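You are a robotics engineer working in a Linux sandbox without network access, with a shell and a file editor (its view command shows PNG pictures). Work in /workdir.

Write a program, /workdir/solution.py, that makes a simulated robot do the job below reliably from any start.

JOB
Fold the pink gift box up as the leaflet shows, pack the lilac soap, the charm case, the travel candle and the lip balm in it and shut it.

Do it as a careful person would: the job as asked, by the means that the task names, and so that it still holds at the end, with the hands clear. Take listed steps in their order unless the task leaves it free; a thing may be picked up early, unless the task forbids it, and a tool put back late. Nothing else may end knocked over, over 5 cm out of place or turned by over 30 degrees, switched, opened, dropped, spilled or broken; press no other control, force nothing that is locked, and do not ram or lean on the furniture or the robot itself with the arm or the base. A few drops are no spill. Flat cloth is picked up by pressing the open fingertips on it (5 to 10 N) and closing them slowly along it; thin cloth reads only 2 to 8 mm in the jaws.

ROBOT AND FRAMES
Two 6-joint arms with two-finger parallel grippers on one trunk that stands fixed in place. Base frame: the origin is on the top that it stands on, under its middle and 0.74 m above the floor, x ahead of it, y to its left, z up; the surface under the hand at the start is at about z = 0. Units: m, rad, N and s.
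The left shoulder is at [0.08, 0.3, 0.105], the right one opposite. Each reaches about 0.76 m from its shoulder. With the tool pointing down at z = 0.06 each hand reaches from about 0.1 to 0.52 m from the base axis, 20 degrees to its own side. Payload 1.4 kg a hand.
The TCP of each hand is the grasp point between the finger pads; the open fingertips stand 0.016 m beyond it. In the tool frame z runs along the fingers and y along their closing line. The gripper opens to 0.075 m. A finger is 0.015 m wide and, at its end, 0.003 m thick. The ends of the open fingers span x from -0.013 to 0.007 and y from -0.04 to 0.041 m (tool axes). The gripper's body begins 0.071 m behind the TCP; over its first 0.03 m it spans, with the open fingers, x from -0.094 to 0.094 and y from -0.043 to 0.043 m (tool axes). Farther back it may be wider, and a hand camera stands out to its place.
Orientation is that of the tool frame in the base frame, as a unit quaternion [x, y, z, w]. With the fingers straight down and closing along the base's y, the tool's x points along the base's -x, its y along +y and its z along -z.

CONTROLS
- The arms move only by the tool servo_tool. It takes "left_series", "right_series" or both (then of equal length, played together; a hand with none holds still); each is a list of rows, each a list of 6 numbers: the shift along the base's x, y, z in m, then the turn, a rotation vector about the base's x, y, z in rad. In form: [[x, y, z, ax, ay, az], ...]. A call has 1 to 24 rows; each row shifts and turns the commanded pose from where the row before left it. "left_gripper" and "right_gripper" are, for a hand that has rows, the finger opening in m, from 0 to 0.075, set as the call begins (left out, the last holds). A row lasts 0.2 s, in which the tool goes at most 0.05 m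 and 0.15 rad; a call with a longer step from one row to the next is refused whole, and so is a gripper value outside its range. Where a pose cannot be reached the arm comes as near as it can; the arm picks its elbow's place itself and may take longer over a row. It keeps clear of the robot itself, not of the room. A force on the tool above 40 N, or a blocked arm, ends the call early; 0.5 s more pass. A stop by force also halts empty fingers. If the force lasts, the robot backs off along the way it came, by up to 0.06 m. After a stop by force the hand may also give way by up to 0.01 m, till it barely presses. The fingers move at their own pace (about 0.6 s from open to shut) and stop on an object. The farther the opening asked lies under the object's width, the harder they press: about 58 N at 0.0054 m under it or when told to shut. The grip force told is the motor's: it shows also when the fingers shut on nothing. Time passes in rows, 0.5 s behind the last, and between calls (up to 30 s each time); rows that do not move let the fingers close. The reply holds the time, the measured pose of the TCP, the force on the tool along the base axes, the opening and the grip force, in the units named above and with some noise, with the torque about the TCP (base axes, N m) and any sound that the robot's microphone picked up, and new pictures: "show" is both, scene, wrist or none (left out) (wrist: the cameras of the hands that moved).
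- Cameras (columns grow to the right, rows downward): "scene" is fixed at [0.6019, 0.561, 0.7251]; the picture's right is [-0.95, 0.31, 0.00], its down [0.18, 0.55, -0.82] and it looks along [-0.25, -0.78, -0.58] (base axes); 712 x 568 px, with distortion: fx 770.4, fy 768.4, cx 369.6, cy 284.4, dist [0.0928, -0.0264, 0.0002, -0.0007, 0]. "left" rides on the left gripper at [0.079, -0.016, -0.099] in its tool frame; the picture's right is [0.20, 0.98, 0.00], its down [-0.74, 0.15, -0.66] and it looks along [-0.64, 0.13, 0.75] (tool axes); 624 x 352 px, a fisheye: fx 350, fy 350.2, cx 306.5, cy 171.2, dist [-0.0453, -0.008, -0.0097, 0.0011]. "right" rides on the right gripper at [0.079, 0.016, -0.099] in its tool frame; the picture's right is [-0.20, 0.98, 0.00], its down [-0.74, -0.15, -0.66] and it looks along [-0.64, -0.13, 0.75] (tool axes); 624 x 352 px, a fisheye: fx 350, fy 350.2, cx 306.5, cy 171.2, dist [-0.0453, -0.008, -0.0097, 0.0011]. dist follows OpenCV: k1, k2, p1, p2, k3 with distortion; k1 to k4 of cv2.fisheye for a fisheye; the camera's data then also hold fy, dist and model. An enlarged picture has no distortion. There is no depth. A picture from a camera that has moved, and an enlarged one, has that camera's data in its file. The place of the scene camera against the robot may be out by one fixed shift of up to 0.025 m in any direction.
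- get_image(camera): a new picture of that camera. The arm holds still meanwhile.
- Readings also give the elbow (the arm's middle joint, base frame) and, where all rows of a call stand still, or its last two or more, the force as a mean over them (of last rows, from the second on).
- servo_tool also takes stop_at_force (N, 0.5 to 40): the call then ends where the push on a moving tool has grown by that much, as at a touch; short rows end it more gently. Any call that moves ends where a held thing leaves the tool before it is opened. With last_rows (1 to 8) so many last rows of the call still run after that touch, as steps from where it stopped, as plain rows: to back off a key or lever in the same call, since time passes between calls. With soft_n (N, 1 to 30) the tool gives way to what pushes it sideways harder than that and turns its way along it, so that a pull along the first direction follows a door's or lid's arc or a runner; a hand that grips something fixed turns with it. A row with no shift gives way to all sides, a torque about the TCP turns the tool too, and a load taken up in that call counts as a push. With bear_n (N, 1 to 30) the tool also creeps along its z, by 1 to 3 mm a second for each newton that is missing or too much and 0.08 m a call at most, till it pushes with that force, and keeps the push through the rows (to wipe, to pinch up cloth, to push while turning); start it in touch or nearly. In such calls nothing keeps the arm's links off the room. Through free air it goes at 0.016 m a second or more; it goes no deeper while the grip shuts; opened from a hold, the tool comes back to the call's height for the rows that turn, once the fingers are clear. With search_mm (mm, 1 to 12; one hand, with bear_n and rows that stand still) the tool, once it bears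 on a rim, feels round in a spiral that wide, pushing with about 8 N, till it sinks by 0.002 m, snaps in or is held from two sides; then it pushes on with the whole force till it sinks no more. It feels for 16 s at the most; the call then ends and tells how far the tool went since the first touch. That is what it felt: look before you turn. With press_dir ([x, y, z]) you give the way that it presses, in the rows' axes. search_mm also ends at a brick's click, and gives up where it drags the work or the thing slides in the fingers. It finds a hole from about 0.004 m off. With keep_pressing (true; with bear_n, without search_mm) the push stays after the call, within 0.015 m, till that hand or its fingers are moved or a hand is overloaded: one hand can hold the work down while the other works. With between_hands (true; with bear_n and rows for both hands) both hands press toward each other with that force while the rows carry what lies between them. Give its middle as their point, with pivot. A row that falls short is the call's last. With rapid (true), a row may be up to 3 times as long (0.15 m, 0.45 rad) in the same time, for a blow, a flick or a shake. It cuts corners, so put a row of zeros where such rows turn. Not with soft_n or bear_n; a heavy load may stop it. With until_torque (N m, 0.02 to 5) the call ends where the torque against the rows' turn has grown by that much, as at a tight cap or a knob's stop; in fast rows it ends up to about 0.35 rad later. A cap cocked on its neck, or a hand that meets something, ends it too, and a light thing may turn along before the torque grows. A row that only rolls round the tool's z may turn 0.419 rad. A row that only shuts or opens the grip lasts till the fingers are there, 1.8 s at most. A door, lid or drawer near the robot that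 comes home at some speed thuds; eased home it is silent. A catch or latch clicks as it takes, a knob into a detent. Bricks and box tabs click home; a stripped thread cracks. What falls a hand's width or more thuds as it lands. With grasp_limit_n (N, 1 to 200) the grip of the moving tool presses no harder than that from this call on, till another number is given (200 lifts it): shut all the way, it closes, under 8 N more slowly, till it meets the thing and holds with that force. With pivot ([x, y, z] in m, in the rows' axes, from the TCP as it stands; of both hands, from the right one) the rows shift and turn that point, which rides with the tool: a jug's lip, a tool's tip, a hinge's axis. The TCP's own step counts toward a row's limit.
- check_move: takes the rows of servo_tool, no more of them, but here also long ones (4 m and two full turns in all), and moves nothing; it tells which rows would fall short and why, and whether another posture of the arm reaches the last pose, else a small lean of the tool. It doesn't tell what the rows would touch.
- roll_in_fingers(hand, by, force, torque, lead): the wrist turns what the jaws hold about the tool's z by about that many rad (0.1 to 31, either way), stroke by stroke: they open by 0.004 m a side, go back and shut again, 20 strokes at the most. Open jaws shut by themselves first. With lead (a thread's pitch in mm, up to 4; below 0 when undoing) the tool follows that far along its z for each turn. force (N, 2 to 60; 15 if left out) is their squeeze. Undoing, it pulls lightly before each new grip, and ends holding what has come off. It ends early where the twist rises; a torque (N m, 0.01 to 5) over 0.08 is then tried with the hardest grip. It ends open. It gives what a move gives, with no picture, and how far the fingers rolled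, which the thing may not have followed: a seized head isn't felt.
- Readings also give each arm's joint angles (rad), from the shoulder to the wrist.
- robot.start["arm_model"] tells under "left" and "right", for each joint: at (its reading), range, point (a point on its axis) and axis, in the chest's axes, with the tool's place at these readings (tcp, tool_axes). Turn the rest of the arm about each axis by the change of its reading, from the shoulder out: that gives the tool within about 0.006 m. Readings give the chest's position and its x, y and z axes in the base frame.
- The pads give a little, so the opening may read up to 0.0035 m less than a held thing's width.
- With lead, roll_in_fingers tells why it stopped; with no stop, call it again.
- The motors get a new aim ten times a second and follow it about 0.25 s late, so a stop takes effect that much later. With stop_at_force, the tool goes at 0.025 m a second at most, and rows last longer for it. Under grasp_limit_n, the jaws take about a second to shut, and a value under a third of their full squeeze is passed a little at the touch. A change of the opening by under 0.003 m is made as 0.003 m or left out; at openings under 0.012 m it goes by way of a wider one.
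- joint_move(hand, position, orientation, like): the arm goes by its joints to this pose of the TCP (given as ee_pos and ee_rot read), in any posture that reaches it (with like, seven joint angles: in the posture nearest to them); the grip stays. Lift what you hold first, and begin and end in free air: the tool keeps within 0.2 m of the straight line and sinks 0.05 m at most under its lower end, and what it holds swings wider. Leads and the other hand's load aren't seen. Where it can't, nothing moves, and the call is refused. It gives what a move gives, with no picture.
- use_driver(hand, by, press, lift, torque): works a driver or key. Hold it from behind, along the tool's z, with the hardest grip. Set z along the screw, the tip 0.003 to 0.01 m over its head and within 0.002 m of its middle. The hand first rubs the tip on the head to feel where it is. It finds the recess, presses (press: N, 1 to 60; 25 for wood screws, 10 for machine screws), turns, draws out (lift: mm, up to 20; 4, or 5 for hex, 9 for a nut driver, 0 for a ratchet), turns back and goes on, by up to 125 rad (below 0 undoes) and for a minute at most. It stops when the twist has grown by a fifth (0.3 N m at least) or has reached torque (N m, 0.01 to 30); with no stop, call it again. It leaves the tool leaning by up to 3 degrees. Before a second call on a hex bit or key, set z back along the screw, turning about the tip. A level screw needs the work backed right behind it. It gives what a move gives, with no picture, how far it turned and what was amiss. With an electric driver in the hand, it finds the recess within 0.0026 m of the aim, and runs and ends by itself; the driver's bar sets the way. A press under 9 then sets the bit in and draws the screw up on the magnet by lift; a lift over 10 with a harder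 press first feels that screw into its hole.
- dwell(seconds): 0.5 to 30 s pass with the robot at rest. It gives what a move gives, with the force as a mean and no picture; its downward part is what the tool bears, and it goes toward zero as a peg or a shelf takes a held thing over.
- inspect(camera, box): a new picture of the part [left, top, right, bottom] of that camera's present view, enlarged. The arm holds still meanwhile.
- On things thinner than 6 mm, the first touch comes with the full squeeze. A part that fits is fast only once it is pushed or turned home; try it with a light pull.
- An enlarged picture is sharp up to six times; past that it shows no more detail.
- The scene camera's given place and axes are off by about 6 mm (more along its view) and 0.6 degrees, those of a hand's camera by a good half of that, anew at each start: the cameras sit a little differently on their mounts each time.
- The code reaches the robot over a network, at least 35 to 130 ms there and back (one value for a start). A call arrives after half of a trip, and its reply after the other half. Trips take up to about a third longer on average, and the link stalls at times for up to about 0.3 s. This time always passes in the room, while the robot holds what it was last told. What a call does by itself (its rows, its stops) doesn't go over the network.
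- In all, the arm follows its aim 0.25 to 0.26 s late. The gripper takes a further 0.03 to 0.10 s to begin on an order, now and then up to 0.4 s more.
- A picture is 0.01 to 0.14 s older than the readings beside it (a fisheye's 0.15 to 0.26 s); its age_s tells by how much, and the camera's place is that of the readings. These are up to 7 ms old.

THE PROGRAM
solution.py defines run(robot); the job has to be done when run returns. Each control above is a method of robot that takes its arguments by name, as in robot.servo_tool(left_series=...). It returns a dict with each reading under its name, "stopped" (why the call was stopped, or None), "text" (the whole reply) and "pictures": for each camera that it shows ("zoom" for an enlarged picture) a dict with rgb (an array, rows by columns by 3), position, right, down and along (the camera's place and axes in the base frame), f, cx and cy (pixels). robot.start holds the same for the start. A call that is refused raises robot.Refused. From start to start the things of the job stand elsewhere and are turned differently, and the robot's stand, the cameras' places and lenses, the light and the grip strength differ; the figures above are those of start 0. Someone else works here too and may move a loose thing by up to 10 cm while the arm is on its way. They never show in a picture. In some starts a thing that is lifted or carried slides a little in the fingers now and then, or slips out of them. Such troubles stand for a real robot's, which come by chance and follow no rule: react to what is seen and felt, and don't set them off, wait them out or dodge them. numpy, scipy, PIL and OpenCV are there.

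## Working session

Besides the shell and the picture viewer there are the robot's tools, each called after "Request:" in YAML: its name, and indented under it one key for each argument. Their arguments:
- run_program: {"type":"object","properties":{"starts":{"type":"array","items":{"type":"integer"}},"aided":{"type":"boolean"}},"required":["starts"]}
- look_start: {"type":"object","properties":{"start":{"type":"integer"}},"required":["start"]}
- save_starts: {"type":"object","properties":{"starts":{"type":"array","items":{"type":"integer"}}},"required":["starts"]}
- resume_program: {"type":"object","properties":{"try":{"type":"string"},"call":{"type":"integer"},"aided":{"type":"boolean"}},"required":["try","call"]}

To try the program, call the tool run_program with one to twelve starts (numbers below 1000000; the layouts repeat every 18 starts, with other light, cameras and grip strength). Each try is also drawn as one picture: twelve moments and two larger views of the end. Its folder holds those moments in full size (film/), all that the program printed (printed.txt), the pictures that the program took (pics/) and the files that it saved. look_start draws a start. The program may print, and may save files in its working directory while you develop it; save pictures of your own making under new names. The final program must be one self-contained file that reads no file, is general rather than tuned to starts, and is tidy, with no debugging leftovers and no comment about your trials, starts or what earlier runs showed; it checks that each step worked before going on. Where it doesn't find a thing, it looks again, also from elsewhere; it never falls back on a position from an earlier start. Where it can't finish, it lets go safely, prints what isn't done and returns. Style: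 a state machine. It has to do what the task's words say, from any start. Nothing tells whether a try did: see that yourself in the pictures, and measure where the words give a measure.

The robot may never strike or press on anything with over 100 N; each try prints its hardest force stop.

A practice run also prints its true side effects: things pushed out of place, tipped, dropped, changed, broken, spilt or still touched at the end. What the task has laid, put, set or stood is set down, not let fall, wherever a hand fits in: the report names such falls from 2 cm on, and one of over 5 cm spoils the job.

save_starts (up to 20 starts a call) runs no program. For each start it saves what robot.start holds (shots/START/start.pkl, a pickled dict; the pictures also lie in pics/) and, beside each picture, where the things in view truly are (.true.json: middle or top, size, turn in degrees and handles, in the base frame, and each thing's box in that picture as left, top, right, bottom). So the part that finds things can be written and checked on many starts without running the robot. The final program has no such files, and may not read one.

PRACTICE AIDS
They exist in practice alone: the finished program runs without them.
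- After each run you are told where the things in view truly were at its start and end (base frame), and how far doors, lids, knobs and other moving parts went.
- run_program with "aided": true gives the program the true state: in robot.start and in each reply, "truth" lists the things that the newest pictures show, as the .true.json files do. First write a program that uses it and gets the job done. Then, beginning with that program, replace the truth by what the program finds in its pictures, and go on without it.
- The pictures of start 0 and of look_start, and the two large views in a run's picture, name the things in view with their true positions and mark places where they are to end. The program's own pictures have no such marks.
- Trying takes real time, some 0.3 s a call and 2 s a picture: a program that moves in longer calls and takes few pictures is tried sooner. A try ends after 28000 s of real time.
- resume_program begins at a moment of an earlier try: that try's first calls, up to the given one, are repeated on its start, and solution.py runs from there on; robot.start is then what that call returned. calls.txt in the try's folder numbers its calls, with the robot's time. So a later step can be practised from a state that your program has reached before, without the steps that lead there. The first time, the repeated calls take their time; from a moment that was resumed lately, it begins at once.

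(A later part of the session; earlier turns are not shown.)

```bash
cd /workdir && cat src/g_bench.py src/gg_gifts.py
```

```text
# ---------------------------------------------------------------- handling the box

HIGH_UP = vec(0, -0.35, 1.55, 1.45, -0.7, -1.57)
LOOKOUT = vec(-0.2, -0.03, 1.85, 1.15, -1.03, -1.7)
STAND_BY = vec(-0.05, 0.1, 1.65, 1.2, 0, 0)


def mirrored(hand, posture):
    return posture * vec(HANDS[hand], 1, 1, 1, HANDS[hand], HANDS[hand])


def edge_grip(name, radius, camera_side, offset, lean):
    """A grip across a flap's free edge: the flap, and the tool's pose on the flat blank."""
    panel = PANELS[name]
    return name, pose(panel.hinge + radius * panel.outward + offset * camera_side,
                      tool_axes(-panel.outward, camera_side, lean))


def front_grip(camera_side):
    """A grip from above on the locked front wall."""
    return "base", fingertip(vec(0.0634, 0, 0.016), tool_axes(-Z, camera_side, 15))


def on(box, grip):
    return box.frames[grip[0]] @ grip[1]


def near(a, b, distance, angle):
    step = difference(a, b)
    return norm(step[:3]) < distance and norm(step[3:]) < rad(angle)


class Bench:
    """Looking at the box, holding it down, gripping its flaps and moving them."""

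    def __init__(self, robot):
        self.robot, self.tracker = robot, Tracker()
        self.arms = Arms(robot, self.tracker)
        self.grips, self.balance, self.rested, self.views = {}, {}, {}, []

    @property
    def box(self):
        return self.tracker.box

    def picture(self, camera):
        joints = self.arms.joints(camera) if camera in HANDS else None
        view = View(camera, self.robot.get_image(camera=camera)["pictures"][camera], joints,
                    self.balance.get(camera))
        self.balance[camera] = view.balance
        self.tracker.correct(view)
        return view

    def glance(self, *hands, span=0.02, swing=6):
        """Fits the box to pictures from where the hands are; gives the pictures."""
        views = [self.picture(hand) for hand in hands]
        if self.tracker.observe(views, span, swing) < 0.25 and len(views) > 1:
            self.tracker.locate(views + [self.picture("scene")])
            if self.tracker.observe(views, span, swing) < 0.25:
                raise Trouble("the box is not to be seen")
        return views

    def look(self):
        """Looks at the box from above with both hands' cameras."""
        self.pose_arms(HANDS, LOOKOUT)
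        self.views = self.glance(*HANDS, span=0.12, swing=40)
        self.rested = self.box.angles

    def clearance(self):
        return max(0.06, self.box.corners()[:, 2].max() + 0.025)

    def pose_arms(self, hands, posture):
        """Takes arms to a posture; one that reaches over to the other side goes first."""
        over = [hand for hand in hands if HANDS[hand] * self.arms.tool(hand)[1, 3] < 0.04]
        for group in (over, [hand for hand in hands if hand not in over]):
            paths = {hand: self.arms.route(hand, mirrored(hand, posture), self.clearance())
                     for hand in group if norm(self.arms.aim[hand] - mirrored(hand, posture)) > 0}
            if paths:
                self.arms.play(paths, dict.fromkeys(paths, OPEN), 0.048, rest=1)

    def make_way(self, hand):
        """Takes the other hand, if it is idle, out of this one's way."""
        if OTHER[hand] not in self.grips:
            self.pose_arms([OTHER[hand]], STAND_BY)

    def rise(self, *hands, height=0.05):
        """Takes the load off the hands and lifts them straight up."""
        tools = {hand: self.arms.tool(hand) for hand in hands}
        self.arms.play({hand: [self.arms.nearest(hand, pose(share * height * Z) @ tool)
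                               for share in (0, 0.5, 1)] for hand, tool in tools.items()})

    def drag(self, spots, place, force=6.0):
        """Slides the blank to a place under shut fingers that press on it."""
        def pressing(hand, point):
            along = about(X, -12 * HANDS[hand]) @ -Z
            camera_side = about(Z, (165 if len(spots) > 1 else 105) * HANDS[hand]) @ X
            return fingertip(point, tool_axes(along, camera_side, 10))

        stages, paths = self.box.stages(self.box.placed(place)), {}
        for hand, spot in spots.items():
            points = [apply(box.place @ invert(self.box.place), spot) for box in stages]
            paths[hand] = [self.arms.solve(hand, pressing(hand, spot))] + [
                self.arms.solve(hand, pressing(hand, end),
                                force * (0.55 * (end - start) / (norm(end - start) + 1e-3) - Z))
                for start, end in zip([spot, spot] + points, [spot] + points)]
        self.arms.travel({hand: pressing(hand, spot + 0.02 * Z) for hand, spot in spots.items()},
                         dict.fromkeys(spots, 0), self.clearance())
        self.tracker.expect(stages[-1])
        self.arms.play(paths, pace=0.018)
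        self.rise(*spots, height=0.03)

    def slide_on(self, grips, shape, run_in=0.04, sink=0.0):
        """Slides open jaws over the edges of low flaps, as they lie in `shape`."""
        tools = {hand: pose(-sink * Z) @ on(shape, grip) for hand, grip in grips.items()}
        ready = {hand: pose(run_in * shape.place[:3, :3] @ PANELS[grips[hand][0]].outward) @ tool
                 for hand, tool in tools.items()}
        self.arms.travel(ready, dict.fromkeys(grips, 0.044), self.clearance())
        self.arms.settle(ready)
        self.arms.play({hand: self.arms.line(hand, tool) for hand, tool in tools.items()},
                       pace=0.02)

    def take(self, hand, grip, opening=0.04, shape=None):
        """Grips a raised flap, coming along the fingers; the jaws turn it as it is in `shape`."""
        shape = shape or self.box
        tool = pose(on(self.box, grip)[:3, 3], on(shape, grip)[:3, :3])
        self.make_way(hand)
        self.arms.travel({hand: tool @ pose(-0.045 * Z)}, {hand: opening}, self.clearance())
        self.arms.settle({hand: tool @ pose(-0.045 * Z)})
        self.arms.move(hand, tool)
        self.clamp({hand: grip}, shape)

    def clamp(self, grips, shape):
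        """Shuts the jaws on flaps, and checks that there is card between them."""
        self.grips.update(grips)
        self.arms.play({hand: [self.arms.solve(hand, on(shape, grip))]
                        for hand, grip in grips.items()}, dict.fromkeys(grips, 0), rest=2)
        self.check_grips()
        self.tracker.expect(shape)

    def check_grips(self):
        for hand, (name, _) in self.grips.items():
            if not 0.001 < self.arms.width(hand) < 0.014:
                raise Trouble(f"the {hand} hand does not hold the {name} panel")

    def guide(self, *goals, **loads):
        """Takes the box through these states by the flaps that the hands hold.

        A hand's load is a panel and a force along that panel's normal.
        """
        stages = [box for start, goal in zip((self.box, *goals), goals)
                  for box in start.stages(goal)]
        paths = {}
        for hand, grip in self.grips.items():
            name, force = loads.get(hand, ("base", 0))
            paths[hand] = [self.arms.solve(hand, on(box, grip), force * box.frames[name][:3, 2])
                           for box in stages]
        self.arms.play(paths)
        self.tracker.expect(goals[-1])
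        self.check_grips()

    def release(self, hand, opening=0.04):
        """Takes the load off the jaws, opens them and draws them off the flap."""
        self.grips.pop(hand, None)
        self.arms.play({hand: [self.arms.joints(hand)]}, may_slip=True)
        self.arms.grip({hand: opening})
        tool = self.arms.tool(hand)
        self.arms.play({hand: [self.arms.nearest(hand, tool @ pose(-way * Z))
                               for way in (0.02, 0.04)]})

    def shift_box(self, place, grips):
        """Moves the box as far toward a place as the best of these wall grips allows."""
        stages = [self.box] + self.box.stages(self.box.placed(place))

        def merit(choice):
            hand, grip = choice
            hover = self.arms.ease(hand, on(self.box, grip) @ pose(-0.06 * Z))
            ease = np.minimum.accumulate([min(hover, self.arms.ease(hand, on(box, grip)))
                                          for box in stages])
            return np.sum(ease > 0.12), np.sum(np.maximum(ease, 0))

        hand, grip = max(((hand, grip) for hand in HANDS for grip in grips), key=merit)
        count = merit((hand, grip))[0]
        if count < 2:
            raise Trouble("no hand can move the box")
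        self.take(hand, grip, 0.024)
        self.guide(self.box.raised(0.002), stages[count - 1].raised(0.002), stages[count - 1])
        self.arms.settle({hand: on(self.box, grip)})
        self.release(hand, 0.024)
        self.look()


# ---------------------------------------------------------------- handling the gifts

SEARCH = [HIGH_UP, vec(-0.3, -0.3, 1.9, 1.45, -0.6, -1.8), vec(-0.3, 0.1, 1.3, 1.5, -0.7, -1.57)]
WORK_WIDTH = 0.45
GRIP_HEIGHT = 0.007
HEADROOM = 0.022
BOX_LEAN = (0, 12, 26, 40)
ANY_LEAN = (-25, -12, *BOX_LEAN)


def grasp(place, lean):
    """The tool pose that grips a gift standing at a place."""
    return place @ fingertip(vec(-0.0001 * lean, 0, GRIP_HEIGHT), tool_axes(-Z, X, lean))


def above(tool):
    return pose(0.055 * Z) @ tool


def viewpoint(place, lean):
    """The tool pose over a place from which the hand's camera sees all of a gift there."""
    return pose((0.015 + 0.001 * lean) * place[:3, 0]) @ above(grasp(place, lean))


def turned(place, period):
    """The places that look the same when a thing's outline repeats every `period` degrees."""
    return [place @ pose(ORIGIN, about(Z, a)) for a in range(0, 360, max(period, 30))]


class Packer(Bench):
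    """Finding the gifts and carrying them."""

    def __init__(self, robot):
        super().__init__(robot)
        self.gifts, self.spots, self.edge, self.load = {}, [], None, None
        self.attempt, self.misses = [], []

    def scan(self, posture):
        """Pictures from high up, the arms swinging outward for as long as the table goes on."""
        views = []
        for hand, s in HANDS.items():
            self.pose_arms(HANDS, HIGH_UP)
            for swing, y in ((0, 0), (0.65, 0.33), (1.3, 0.5), (1.85, 0.7)):
                beyond = bare_table([view for view in views if view.name == hand])
                if swing and not beyond[:, s * CELLS[0, :, 1] > y].any():
                    break
                self.pose_arms([hand], posture + vec(swing, 0, 0, 0, 0, 0))
                views += self.glance(hand, span=0.05)
        self.pose_arms(HANDS, HIGH_UP)
        return views

    def seek(self, names):
        """Looks for these gifts from one posture after another until they are found."""
        for posture in SEARCH:
            missing = [name for name in names if name not in self.gifts]
            if missing:
                self.note_gifts(self.scan(posture) + [self.picture("scene")], missing)
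        for name in names:
            if name not in self.gifts:
                raise Trouble(f"the {name} is not to be seen")

    def note_gifts(self, views, names, in_box=False):
        """Takes the most trustworthy sighting of each gift; one on another gift is its label."""
        for view in views:
            self.tracker.correct(view)
        for name in names:
            others = [place[:3, 3] for other, place in self.gifts.items() if other != name]
            found = [(misfit + 0.12 * norm(place[:2, 3] - view.eye[:2]), place) for view in views
                     for misfit, place in GIFTS[name].sightings(view, CARD * in_box, in_box)
                     if all(norm(place[:3, 3] - other) > 0.025 for other in others)
                     and (not in_box or self.by_box(place))]
            if found:
                self.gifts[name] = min(found, key=lambda f: f[0])[1]

    def by_box(self, place):
        return norm(place[:3, 3] - self.box.centre) < 0.1

    def easiest(self, hand, places, lean, limits=repeat(1)):
        """The ease of the easiest grasp at these places, each with its limit, and its place."""
        def ease(place, limit):
            tool = grasp(place, lean)
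            return (min(limit, self.arms.ease(hand, tool, above(tool), viewpoint(place, lean)))
                    * 0.4 ** sum(near(tool, miss, 0.02, 10) for miss in self.misses))

        return max(((ease(place, limit), place) for place, limit in zip(places, limits)),
                   key=lambda option: option[0])

    def finger_room(self, name, place):
        """How far other things are from the two sides by which a gift is gripped."""
        half = GIFTS[name].width / 2
        sides = apply(place, np.array([(x, y, 0) for x in (-0.012, 0) for y in (-half, half)]))
        things = self.obstacles(name)
        return norm((things[things[:, 2] > 0.012] - sides[:, None])[..., :2], axis=2).min(initial=1)

    def plan(self, name, targets, leans):
        """The easiest way to take a gift to one of the targets: ease, hand, lean, from, to."""
        sources, plans = turned(self.gifts[name], GIFTS[name].period), []
        limits = [0.02 + 5 * self.finger_room(name, place) for place in sources]
        for hand in HANDS:
            for lean in leans:
                first, source = self.easiest(hand, sources, lean, limits)
                second, target = self.easiest(hand, targets, lean)
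                merit = min(first, second, 0.25 - 0.001 * abs(lean - 12)) + 0.01 * first
                plans.append((merit, hand, lean, source, target))
        return max(plans, key=lambda plan: plan[0])

    @staticmethod
    def sight(view, name, place, tolerance):
        """Where a picture shows a gift that ought to be near a place, or None."""
        sightings = GIFTS[name].sightings(view, place[2, 3], crowded=True)
        found = [seen for _, seen in sorted(sightings, key=lambda sighting: sighting[0])
                 if norm(seen[:3, 3] - place[:3, 3]) < tolerance]
        if not found:
            return None
        spin = bearing(found[0][:, 0]) - bearing(place[:, 0])
        period = GIFTS[name].period
        return found[0] @ pose(ORIGIN, about(Z, -period * round(spin / period)))

    def hover(self, name, targets, leans):
        """Brings a hand over a gift, looking again until the gift is right under it."""
        for _ in range(4):
            merit, hand, lean, source, target = self.plan(name, targets, leans)
            if merit < 0:
                raise Trouble(f"the {name} is out of reach")
            self.attempt = [grasp(source, lean)]
            self.make_way(hand)
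            self.arms.travel({hand: viewpoint(source, lean)}, {hand: OPEN}, self.clearance(), 1)
            view = self.picture(hand)
            seen = self.sight(view, name, source, 0.13)
            if seen is None:
                break
            self.gifts[name] = seen
            if near(seen, source, 0.022, 15):
                return view, lean, seen, target
        del self.gifts[name]
        raise Trouble(f"the {name} is not where it was seen")

    def pick(self, view, name, lean, source):
        """Feels for the ground beside a gift, which tells how far off it was seen, and grips it."""
        hand, gift, tool = view.name, GIFTS[name], grasp(source, lean)
        play = np.clip(self.finger_room(name, source) - 0.002, 0.01, 0.024)
        self.arms.move(hand, pose(0.045 * Z) @ tool, gift.width + play)
        level = self.arms.lower(hand, pose(-GRIP_HEIGHT * Z) @ tool)
        if level > gift.height - 0.003:
            raise Trouble(f"the fingers do not get down beside the {name}")
        ray = apply(source, 0.7 * gift.height * Z) - view.eye
        source = pose(level * ray / ray[2]) @ source
        self.arms.move(hand, grasp(source, lean))
        self.arms.settle({hand: grasp(source, lean)})
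        self.arms.grip({hand: 0})
        self.load = name, hand, lean, source
        del self.gifts[name]
        self.check_load()

    def carry(self, name, targets, leans):
        """Picks a gift up, sets it down at one of the targets, and sees that it is there."""
        view, lean, source, target = self.hover(name, targets, leans)
        hand = view.name
        self.pick(view, name, lean, source)
        self.ferry(target)
        self.check_load()
        if self.arms.lower(hand, grasp(target, lean)) > HEADROOM:
            raise Trouble(f"something lies where the {name} is to go")
        self.unload()
        self.arms.move(hand, viewpoint(target, lean), OPEN, rest=2)
        seen = self.sight(self.picture(hand), name, target, 0.03)
        if seen is None:
            raise Trouble(f"the {name} is not where it was put")
        self.gifts[name] = seen

    def check_load(self):
        name, hand, *_ = self.load
        if abs(self.arms.width(hand) - GIFTS[name].width) > 0.007:
            raise Trouble(f"the {name} is not held square")

    def obstacles(self, name):
        """Points on the edges of the box and on the tops of all other gifts."""
        rings = [apply(place, GIFTS[other].rings[0])
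                 for other, place in self.gifts.items() if other != name]
        return np.vstack([self.box.rim()[0]] + [part for ring in rings
                                                for part in np.linspace(ring, np.roll(ring, 1, 0), 6)])

    def ferry(self, target):
        """Takes the load to over a target: level, over the table, and low where nothing stands."""
        name, hand, lean, source = self.load
        first, last = self.arms.joints(hand), self.arms.solve(hand, grasp(target, lean))
        path, obstacles = [], self.obstacles(name)
        for share in (0, *shares(1.1 * self.arms.rows_needed(hand, first, last, 0.03))):
            tool = self.tracker.tool(hand, first + share * (last - first))
            place = tool @ invert(grasp(np.eye(4), lean))
            x = min(place[0, 3], max(self.edge - 0.04, blend(source, target, share)[0, 3]))
            place = pose((x, place[1, 3], 0), about(Z, bearing(place[:, 1]) - 90))
            gaps = obstacles - np.vstack([apply(place, GIFTS[name].rings[1]),
                                          apply(grasp(place, lean), HAND_HULL)])[:, None]
            lift = (HEADROOM + max(0.0, source[2, 3])
                    + gaps[norm(gaps[..., :2], axis=2) < 0.04, 2].max(initial=0.018))
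            tool = pose(lift * Z) @ grasp(place, lean)
            path.append((self.arms.passing if 0 < share < 1 else self.arms.nearest)(hand, tool))
        self.arms.play({hand: path}, pace=0.045, rest=1)

    def unload(self):
        name, hand, *_ = self.load
        self.load = None
        self.arms.grip({hand: min(OPEN, max(self.arms.width(hand), GIFTS[name].width) + 0.01)})
        self.rise(hand, height=0.055)
```

```bash
cd /workdir && cat src/c_view.py src/d_track.py src/e_find.py
```

```text
# ---------------------------------------------------------------- pictures

TABLE_TINT = vec(0.93, 1.0, 0.86)


class View:
    """A picture with its camera, and the colour classes that the searches use."""

    def __init__(self, name, picture, joints=None, balance=None):
        self.name, self.lens, self.joints = name, picture, joints
        self.given = pose(picture["position"],
                          np.array([picture["right"], picture["down"], picture["along"]]).T)
        self.camera = self.given
        rgb = cv2.GaussianBlur(np.asarray(picture["rgb"], np.float32), (0, 0), 0.8) + 2
        self.height, self.width = rgb.shape[:2]
        ratio = rgb / rgb[..., 1:2]
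        green = ((ratio[..., 0] < 0.99) & (ratio[..., 0] > 0.8) & (ratio[..., 2] < 0.97)
                 & (rgb[..., 1] > 70))
        self.balance = np.ones(3) if balance is None else balance
        if green.mean() > 0.05:
            self.balance = TABLE_TINT / np.median(ratio[green], 0)
        self.rgb = rgb * self.balance.astype(np.float32)
        r, g, b = np.moveaxis(self.rgb, 2, 0)
        self.light = (r + g + b) / 3
        self.red, self.blue = np.log(r / g), np.log(b / g)
        self.pink = self.red - np.abs(self.blue - 0.02)
        self.blush = r - g - np.abs(b - 1.02 * g)
        self.table = (self.red < 0) & (self.red > -0.25) & (self.blue < -0.05) & (self.light > 40)
        self.table_light = np.median(self.light[self.table]) if self.table.any() else 255
        self.card = (1 * (self.pink > 0.17) - (self.pink < -0.08)) * (self.light > 40)

    @property
    def eye(self):
        return self.camera[:3, 3]

    def project(self, points):
        x, y, z = np.moveaxis((points - self.eye) @ self.camera[:3, :3], -1, 0)
        model, k = self.lens.get("model"), self.lens.get("dist")
        if model == "fisheye":
            r = np.hypot(x, y) + 1e-9
            t = np.minimum(np.arctan2(r, z), 1.35)
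            scale = t * np.polyval([k[3], k[2], k[1], k[0], 1], t * t) / r
            x, y = x * scale, y * scale
        else:
            x, y = x / np.maximum(z, 1e-3), y / np.maximum(z, 1e-3)
            if model:
                r2 = np.minimum(x * x + y * y, 1.0)
                scale = np.polyval([k[4], k[1], k[0], 1], r2)
                x, y = (x * scale + 2 * k[2] * x * y + k[3] * (r2 + 2 * x * x),
                        y * scale + 2 * k[3] * x * y + k[2] * (r2 + 2 * y * y))
        return np.stack([self.lens["f"] * x + self.lens["cx"],
                         self.lens.get("fy", self.lens["f"]) * y + self.lens["cy"]], -1)

    def ground(self, pixel, height):
        """The point at a height that shows at a pixel."""
        ray = self.camera[:3, 2].copy()
        for _ in range(12):
            ray += self.camera[:3, :2] @ (pixel - self.project(self.eye + ray)) / self.lens["f"]
        return self.eye + ray * (height - self.eye[2]) / min(ray[2], -1e-3)

    def inside(self, pixels, border=2):
        return np.all((pixels > border) & (pixels < vec(self.width, self.height) - 1 - border), -1)

    @staticmethod
    def read(image, pixels):
        return cv2.remap(image, pixels.astype(np.float32), None, cv2.INTER_LINEAR)

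    def astride(self, box, gap):
        """For each rim point, the step that passes its edge by `gap` as the camera sees it."""
        points, outward, normal = box.rim()
        step = np.cross(points - self.eye, np.cross(outward, normal))
        return points, step * (gap * np.sign(np.sum(step * outward, 1)) / norm(step, axis=1))[:, None]

    def probes(self, box, gap):
        """Pairs of points just inside and just outside the box's silhouette."""
        points, step = self.astride(box, gap)
        keep = box.covers(self.eye, points - step) & ~box.covers(self.eye, points + step)
        return np.stack([points - step, points + step])[:, keep]

    def agreement(self, probes):
        """How many probe pairs straddle an end of the card, less those that contradict it."""
        pixels = self.project(probes)
        columns, rows = np.moveaxis(pixels.round().astype(int), -1, 0)
        seen = self.card[rows % self.height, columns % self.width] * self.inside(pixels)
        inner, outer = seen[..., 0, :], seen[..., 1, :]
        return np.sum(1.0 * (inner - outer == 2) - 0.7 * (inner < 0) - 0.7 * (outer > 0), -1)

    def match_rim(self, box, reach):
        """Pairs the box's edges with the ends of pink found within `reach` pixels of them.

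        Gives the rim indices, the side of the card that faces the camera, the edges' normals
        and the pixels found, and then the indices of all rim points that ought to show.
        """
        points, outward, normal = box.rim()
        sight = self.eye - points
        facing = np.sum(sight * normal, 1) / norm(sight, axis=1)
        face = np.sign(facing)[:, None] * CARD / 2
        near = points + face * normal
        pixels = self.project(near)
        along = self.project(near + 0.001 * np.cross(outward, normal)) - pixels
        out = along[:, ::-1] * (1, -1) / (norm(along, axis=1)[:, None] + 1e-9)
        spread = np.sum((self.project(near + 0.001 * outward) - pixels) * out, 1)
        out *= np.sign(spread)[:, None]
        cut = np.sum((self.project(points - face * normal) - pixels) * out, 1) * RIM_CUT
        backed = box.covers(self.eye, sum(self.astride(box, 0.005)))
        due = np.flatnonzero(self.inside(pixels, 5) & (np.abs(facing) > 0.12)
                             & (~backed | (cut > 1)) & ~box.hides(self.eye, near))
        if not len(due):
            return due, face[due], out[due], pixels[due], due
        pixels, out, cut = pixels[due, None], out[due, None], cut[due, None, None]
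        steps = np.arange(-reach, reach + 0.1, 0.5 if reach < 12 else 1.0)
        line = pixels + out * steps[None, :, None]
        before, beyond = line - 2.5 * out, line + (3 + np.maximum(cut, 0)) * out
        fall = self.read(self.blush, line - out) - self.read(self.blush, line + out)
        ground = self.read(self.pink, beyond)
        good = ((self.read(self.pink, before) > 0.17)
                & (fall > 0.22 * self.read(self.blush, before))
                & (fall >= np.roll(fall, 1, 1)) & (fall > np.roll(fall, -1, 1))
                & ((ground < -0.07) | ((ground > 0.17) & (cut[..., 0] > 1)))
                & (self.read(self.light, beyond) > 0.5 * self.read(self.light, before))
                & self.inside(before) & self.inside(beyond))
        good[:, [0, -1]] = False
        rows = np.flatnonzero(good.any(1))
        best = np.argmin(np.where(good, np.abs(steps), np.inf), 1)[rows]
        low, mid, high = (fall[rows, best + k] for k in (-1, 0, 1))
        shift = (steps[1] - steps[0]) * 0.5 * (low - high) / (low - 2 * mid + high)
        out = out[rows, 0]
        return due[rows], face[due[rows]], out, line[rows, best] + shift[:, None] * out, due

    def rim_error(self, box, match):
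        """How many pixels each paired edge is off, and how that changes as the edge moves."""
        index, face, out, found, _ = match
        points, _, normal = box.rim()[:, index]
        points = points + face * normal
        pixels = self.project(points)
        slope = np.stack([np.sum((self.project(points + 1e-4 * axis) - pixels) * out, 1)
                          for axis in (X, Y, Z)], 1) / 1e-4
        return np.sum((pixels - found) * out, 1), np.hstack([slope, np.cross(points, slope)])


# ---------------------------------------------------------------- tracking

def six(shift, angle):
    return np.r_[[shift] * 3, [rad(angle)] * 3]


class Tracker:
    """A Kalman filter over the box's state and the errors of the arms and cameras.

    Each arm has offsets of its joints, of its foot and of its camera's mount. Each picture has
    a small error of its own as well.
    """

    SLOTS = {"left": slice(0, 18), "right": slice(18, 36), "scene": slice(36, 42)}
    PICTURE, PLACE, FOLDS = slice(42, 48), slice(48, 54), slice(54, 68)

    def __init__(self):
        arm = np.r_[rad(vec(0.7, 1, 2, 2, 2, 3)), six(0.002, 0.3), six(0.002, 0.25)]
        self.errors = np.zeros(48)
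        self.spread = np.diag(np.r_[arm, arm, six(0.012, 0.5), np.ones(26)] ** 2)
        self.box, self.loose, self.shapes, self.locked = Box(lying(0.25, 0, 0)), set(), [], {}

    def foot(self, hand):
        return motion(self.errors[self.SLOTS[hand]][6:12], shoulder(hand))

    def tool(self, hand, joints):
        """Where the tool truly is at these joint readings."""
        return self.foot(hand) @ forward(hand, joints + self.errors[self.SLOTS[hand]][:6])[0]

    def joints(self, hand, tool):
        """The joint readings at which the tool truly has this pose."""
        return inverse(hand, invert(self.foot(hand)) @ tool) - self.errors[self.SLOTS[hand]][:6]

    def correct(self, view):
        """Sets the view's true camera pose; gives the camera's twist for each error."""
        slot, columns = self.SLOTS[view.name], np.zeros((6, 48))
        errors = self.errors[slot]
        if view.name == "scene":
            view.camera = motion(errors, view.given[:3, 3]) @ view.given
            columns[:, slot] = twists(np.eye(3), view.eye)
        else:
            hand, tool = view.name, self.tool(view.name, view.joints)
            mount = invert(forward(hand, view.joints)[0]) @ view.given
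            view.camera = tool @ motion(errors[12:], HAND_CAMERA) @ mount
            columns[:, slot] = np.hstack([forward(hand, view.joints + errors[:6])[1],
                                          twists(np.eye(3), shoulder(hand)),
                                          twists(tool[:3, :3], view.eye)])
        columns[:, self.PICTURE] = twists(np.eye(3), view.eye)
        view.camera = motion(self.errors[self.PICTURE], view.eye) @ view.camera
        return columns

    def forget(self, slot, deviations):
        self.spread[slot, :] = self.spread[:, slot] = 0
        self.spread[slot, slot] = np.diag(np.square(deviations))

    def expect(self, box, loose=(), shapes=()):
        """Starts anew from where the box ought to be.

        The `loose` creases are in doubt, and the box may have any of the `shapes` instead.
        """
        self.box, self.loose = box.folded(self.locked), self.loose | set(loose)
        self.shapes += shapes
        self.forget(self.PLACE, vec(0.03, 0.03, 0.0004, 0.004, 0.004, 0.3))
        self.forget(self.FOLDS, rad([
            15 if name in self.loose else 5 if angle > 5 and name not in self.locked else 0.7
            for name, angle in box.angles.items()]))

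    def locate(self, views):
        """Looks for the box all over the table."""
        boxes = [self.search(views, self.box.placed(lying(0.25, 0, heading)), 0.42, 45)
                 for heading in (0, 90, 180, 270)]
        self.expect(max(boxes, key=lambda box: sum(view.agreement(view.probes(box, 0.014))
                                                   for view in views)))

    def observe(self, views, span, swing):
        """Finds the box in pictures; gives the best share of its edges that one of them shows."""
        seen = max((self.search(views, self.box.folded(shape), span, swing)
                    for shape in [{}, *self.shapes]), key=lambda box: self.score(views, box))
        for name in [name for name in CREASES if name in self.loose]:
            seen = self.sweep(views, seen, name)
        self.box, self.loose, self.shapes = seen.placed(self.box.place), set(), []
        if norm(difference(self.box.place, seen.place) * six(1, 8)) > 0.06:
            self.expect(seen)
        return max([self.fit(view, self.search([view], self.box.placed(seen.place), 0.035, 8))
                    for view in views])

    @staticmethod
    def search(views, box, span, swing):
        """The box, slid by up to `span` and turned by up to `swing` to where it agrees best."""
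        for gap, angle in ((0.018, 8), (0.009, 3), (0.004, 1.5)):
            shifts = np.arange(-np.ceil(span / gap), np.ceil(span / gap) + 1) * gap
            shifts = np.stack(np.meshgrid(shifts, shifts, 0), -1).reshape(-1, 3)
            probes = [view.probes(box, gap)[:, ::round(gap / 0.0045)] for view in views]
            best = []
            for k in np.arange(-np.ceil(swing / angle), np.ceil(swing / angle) + 1):
                turned = motion(np.r_[ORIGIN, rad(k * angle) * Z], box.corners().mean(0))
                scores = sum(view.agreement(apply(turned, pairs) + shifts[:, None, None])
                             for view, pairs in zip(views, probes))
                scores = scores - 20 * norm(shifts, axis=1) - 0.01 * abs(k) * angle
                best.append((scores.max(), pose(shifts[scores.argmax()]) @ turned))
            box = box.placed(max(best, key=lambda b: b[0])[1] @ box.place)
            span, swing = 1.3 * gap, 1.3 * angle
        return box

    @staticmethod
    def score(views, box):
        return sum(view.agreement(view.probes(box, 0.003)) + len(view.match_rim(box, 3)[0])
                   for view in views)

    def sweep(self, views, box, name):
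        """The box with one crease at the angle at which it agrees best."""
        return max([box] + [box.folded({name: angle}) for angle in range(0, 101, 5)],
                   key=lambda trial: self.score(views, trial)
                   - 0.15 * abs(trial.angles[name] - box.angles[name]))

    def shift_state(self, box, errors, change):
        self.errors = errors + change[:48]
        self.box = Box(motion(change[self.PLACE], box.centre) @ box.place,
                       zip(CREASES, list(box.angles.values()) + deg(change[self.FOLDS])))

    def fit(self, view, seen):
        """Fits the box's edges to a picture, from where it was seen; gives the share found."""
        self.forget(self.PICTURE, six(0.0012, 0.25))
        box, errors, change = self.box, self.errors, np.zeros(68)
        self.box, change[self.PLACE] = seen, difference(box.place, seen.place)
        prior = weight = invert(self.spread)
        for reach in (18, 12, 8, 5, 4, 3):
            columns = self.correct(view)
            match = view.match_rim(self.box, reach)
            if len(match[0]) < 25:
                self.box, self.errors = box, errors
                self.correct(view)
                return 0.0
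            miss, slope = view.rim_error(self.box, match)
            points, axes = np.moveaxis([self.box.hinge(name) for name in CREASES], 1, 0)
            creases = np.hstack([np.cross(points, axes), axes]).T
            rows = np.hstack([-slope @ columns, slope @ twists(np.eye(3), self.box.centre),
                              slope @ creases * RIM_HANGS[match[0]]])
            miss = miss - rows @ change
            for _ in range(5):
                trust = 1 / (1 + ((miss + rows @ change) * 4 / reach) ** 2) / (reach / 3) ** 2
                weight = prior + rows.T @ (rows * trust[:, None])
                change = np.linalg.solve(weight, -rows.T @ (trust * miss))
            self.shift_state(box, errors, change)
        self.correct(view)
        self.errors[self.PICTURE] = 0
        self.spread = invert(weight)
        return len(match[0]) / len(match[4])


# ---------------------------------------------------------------- gifts and table

COMPASS = np.array([about(Z, 15 * k)[:2, 0] for k in range(24)])
CELL = 0.005
CELLS = np.moveaxis(np.mgrid[-0.1:0.7:CELL, -0.85:0.85:CELL, 0:1][..., 0], 0, -1)


def lilac(view):
    return (view.blue > 0.13) & (view.red > 0.05) & (view.pink < 0.14) & (view.light > 30)


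def teal(view):
    return (view.red < -0.33) & (view.light > 20)


def gold(view):
    return (view.red > 0.02) & (view.blue < -0.2 - view.red) & (view.light > 25)


def tin(view):
    return gold(view) | ((view.red > -0.025) & (view.red < 0.16) & (view.blue < 0.1)
                         & (view.light > 0.9 * view.table_light))


class Gift:
    """A gift's shape and colour. Its frame lies on its underside, y across the gripped width.

    Its outline repeats every `period` degrees, and `gilt` tells whether it shows any gold.
    """

    def __init__(self, size, corner, period, colour, gilt=False):
        self.length, self.width, self.height = size
        self.period, self.colour, self.gilt = period, colour, gilt
        ring = COMPASS * corner + np.sign(COMPASS + 1e-6) * (vec(*size[:2]) / 2 - corner)
        self.rings = np.array([[(x, y, z) for x, y in ring] for z in (self.height - 0.001, 0.002)])

    def fit(self, view, blob, level):
        """The misfit and the place at which the gift matches a blob best; its sides may be dark."""
        extent = (blob @ COMPASS.T).max(0)
        spot = view.ground(extent @ COMPASS / 12, level + self.height)

        def trial(heading):
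            place = pose((*spot[:2], level), about(Z, heading))
            top, foot = (view.project(apply(place, self.rings)) @ COMPASS.T).max(1)
            shift = np.zeros(2)
            for _ in range(8):
                rest = extent - COMPASS @ shift
                rest = rest - np.clip(rest, top, np.maximum(top, foot))
                shift += rest @ COMPASS / 12
            return (rest.std() + 0.5 * abs(rest.mean())) / top.mean(), place, shift

        misfit, place, shift = min(map(trial, range(0, self.period, 3)), key=lambda t: t[0])
        return misfit, pose(view.ground(view.project(spot) + shift, spot[2]) - spot) @ place

    def sightings(self, view, level=0.0, crowded=False):
        """Misfit and place for each blob in a picture with the gift's colour, size and shape.

        Unless the place is `crowded`, much of what surrounds a blob has to be table or card.
        """
        mask = cv2.morphologyEx(cv2.medianBlur(self.colour(view).astype(np.uint8), 3),
                                cv2.MORPH_CLOSE, np.ones((5, 5)))
        if self.colour is tin:
            mask[lilac(view)] = 0
        found, golden, ground = [], gold(view), view.table | (view.pink > 0.17)
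        for blob in cv2.findContours(mask, cv2.RETR_EXTERNAL, cv2.CHAIN_APPROX_SIMPLE)[0]:
            hull = cv2.convexHull(blob)
            if cv2.contourArea(hull) < 100 or not view.inside(hull).all():
                continue
            area = cv2.fillConvexPoly(np.zeros_like(mask), hull, 1) > 0
            fringe = (cv2.polylines(np.zeros_like(mask), [hull], True, 1, 13) > 0) & ~area
            if ((golden[area].mean() > 0.04) == self.gilt and mask[area].mean() > 0.4
                    and ground[fringe].mean() > (0.1 if crowded else 0.45)):
                misfit, place = self.fit(view, hull[:, 0], level)
                if misfit < 0.13 and norm(place[:2, 3] - (0.25, 0)) < 0.85:
                    found.append((misfit, place))
        return found


GIFTS = {
    "lilac soap": Gift((0.072, 0.048, 0.026), 0.005, 180, lilac),
    "charm case": Gift((0.042, 0.042, 0.030), 0.003, 90, teal),
    "travel candle": Gift((0.044, 0.044, 0.028), 0.022, 1, tin, gilt=True),
    "lip balm": Gift((0.036, 0.036, 0.024), 0.018, 1, tin),
}


def bare_table(views):
    """Which of the cells a hand's camera has seen as bare table top."""
    bare = np.zeros(CELLS.shape[:2], bool)
    for view in views:
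        bare |= ((view.read(view.table.astype(np.float32), view.project(CELLS)) > 0.5)
                 & (norm(CELLS - view.eye, axis=2) < 1.6 * view.eye[2]))
    return cv2.medianBlur(bare.astype(np.uint8), 5)


def front_edge(views):
    """The x at which the table ends between the arms."""
    ends = (bare_table(views) * CELLS[..., 0]).max(0)
    return np.percentile(ends[np.abs(CELLS[0, :, 1]) < 0.2], 60)


def free_spots(views):
    """Points with bare table all round them."""
    width = cv2.distanceTransform(np.pad(bare_table(views), 1), cv2.DIST_L2, 5)[1:-1, 1:-1] * CELL
    return CELLS[::5, ::5][width[::5, ::5] > 0.06]
```

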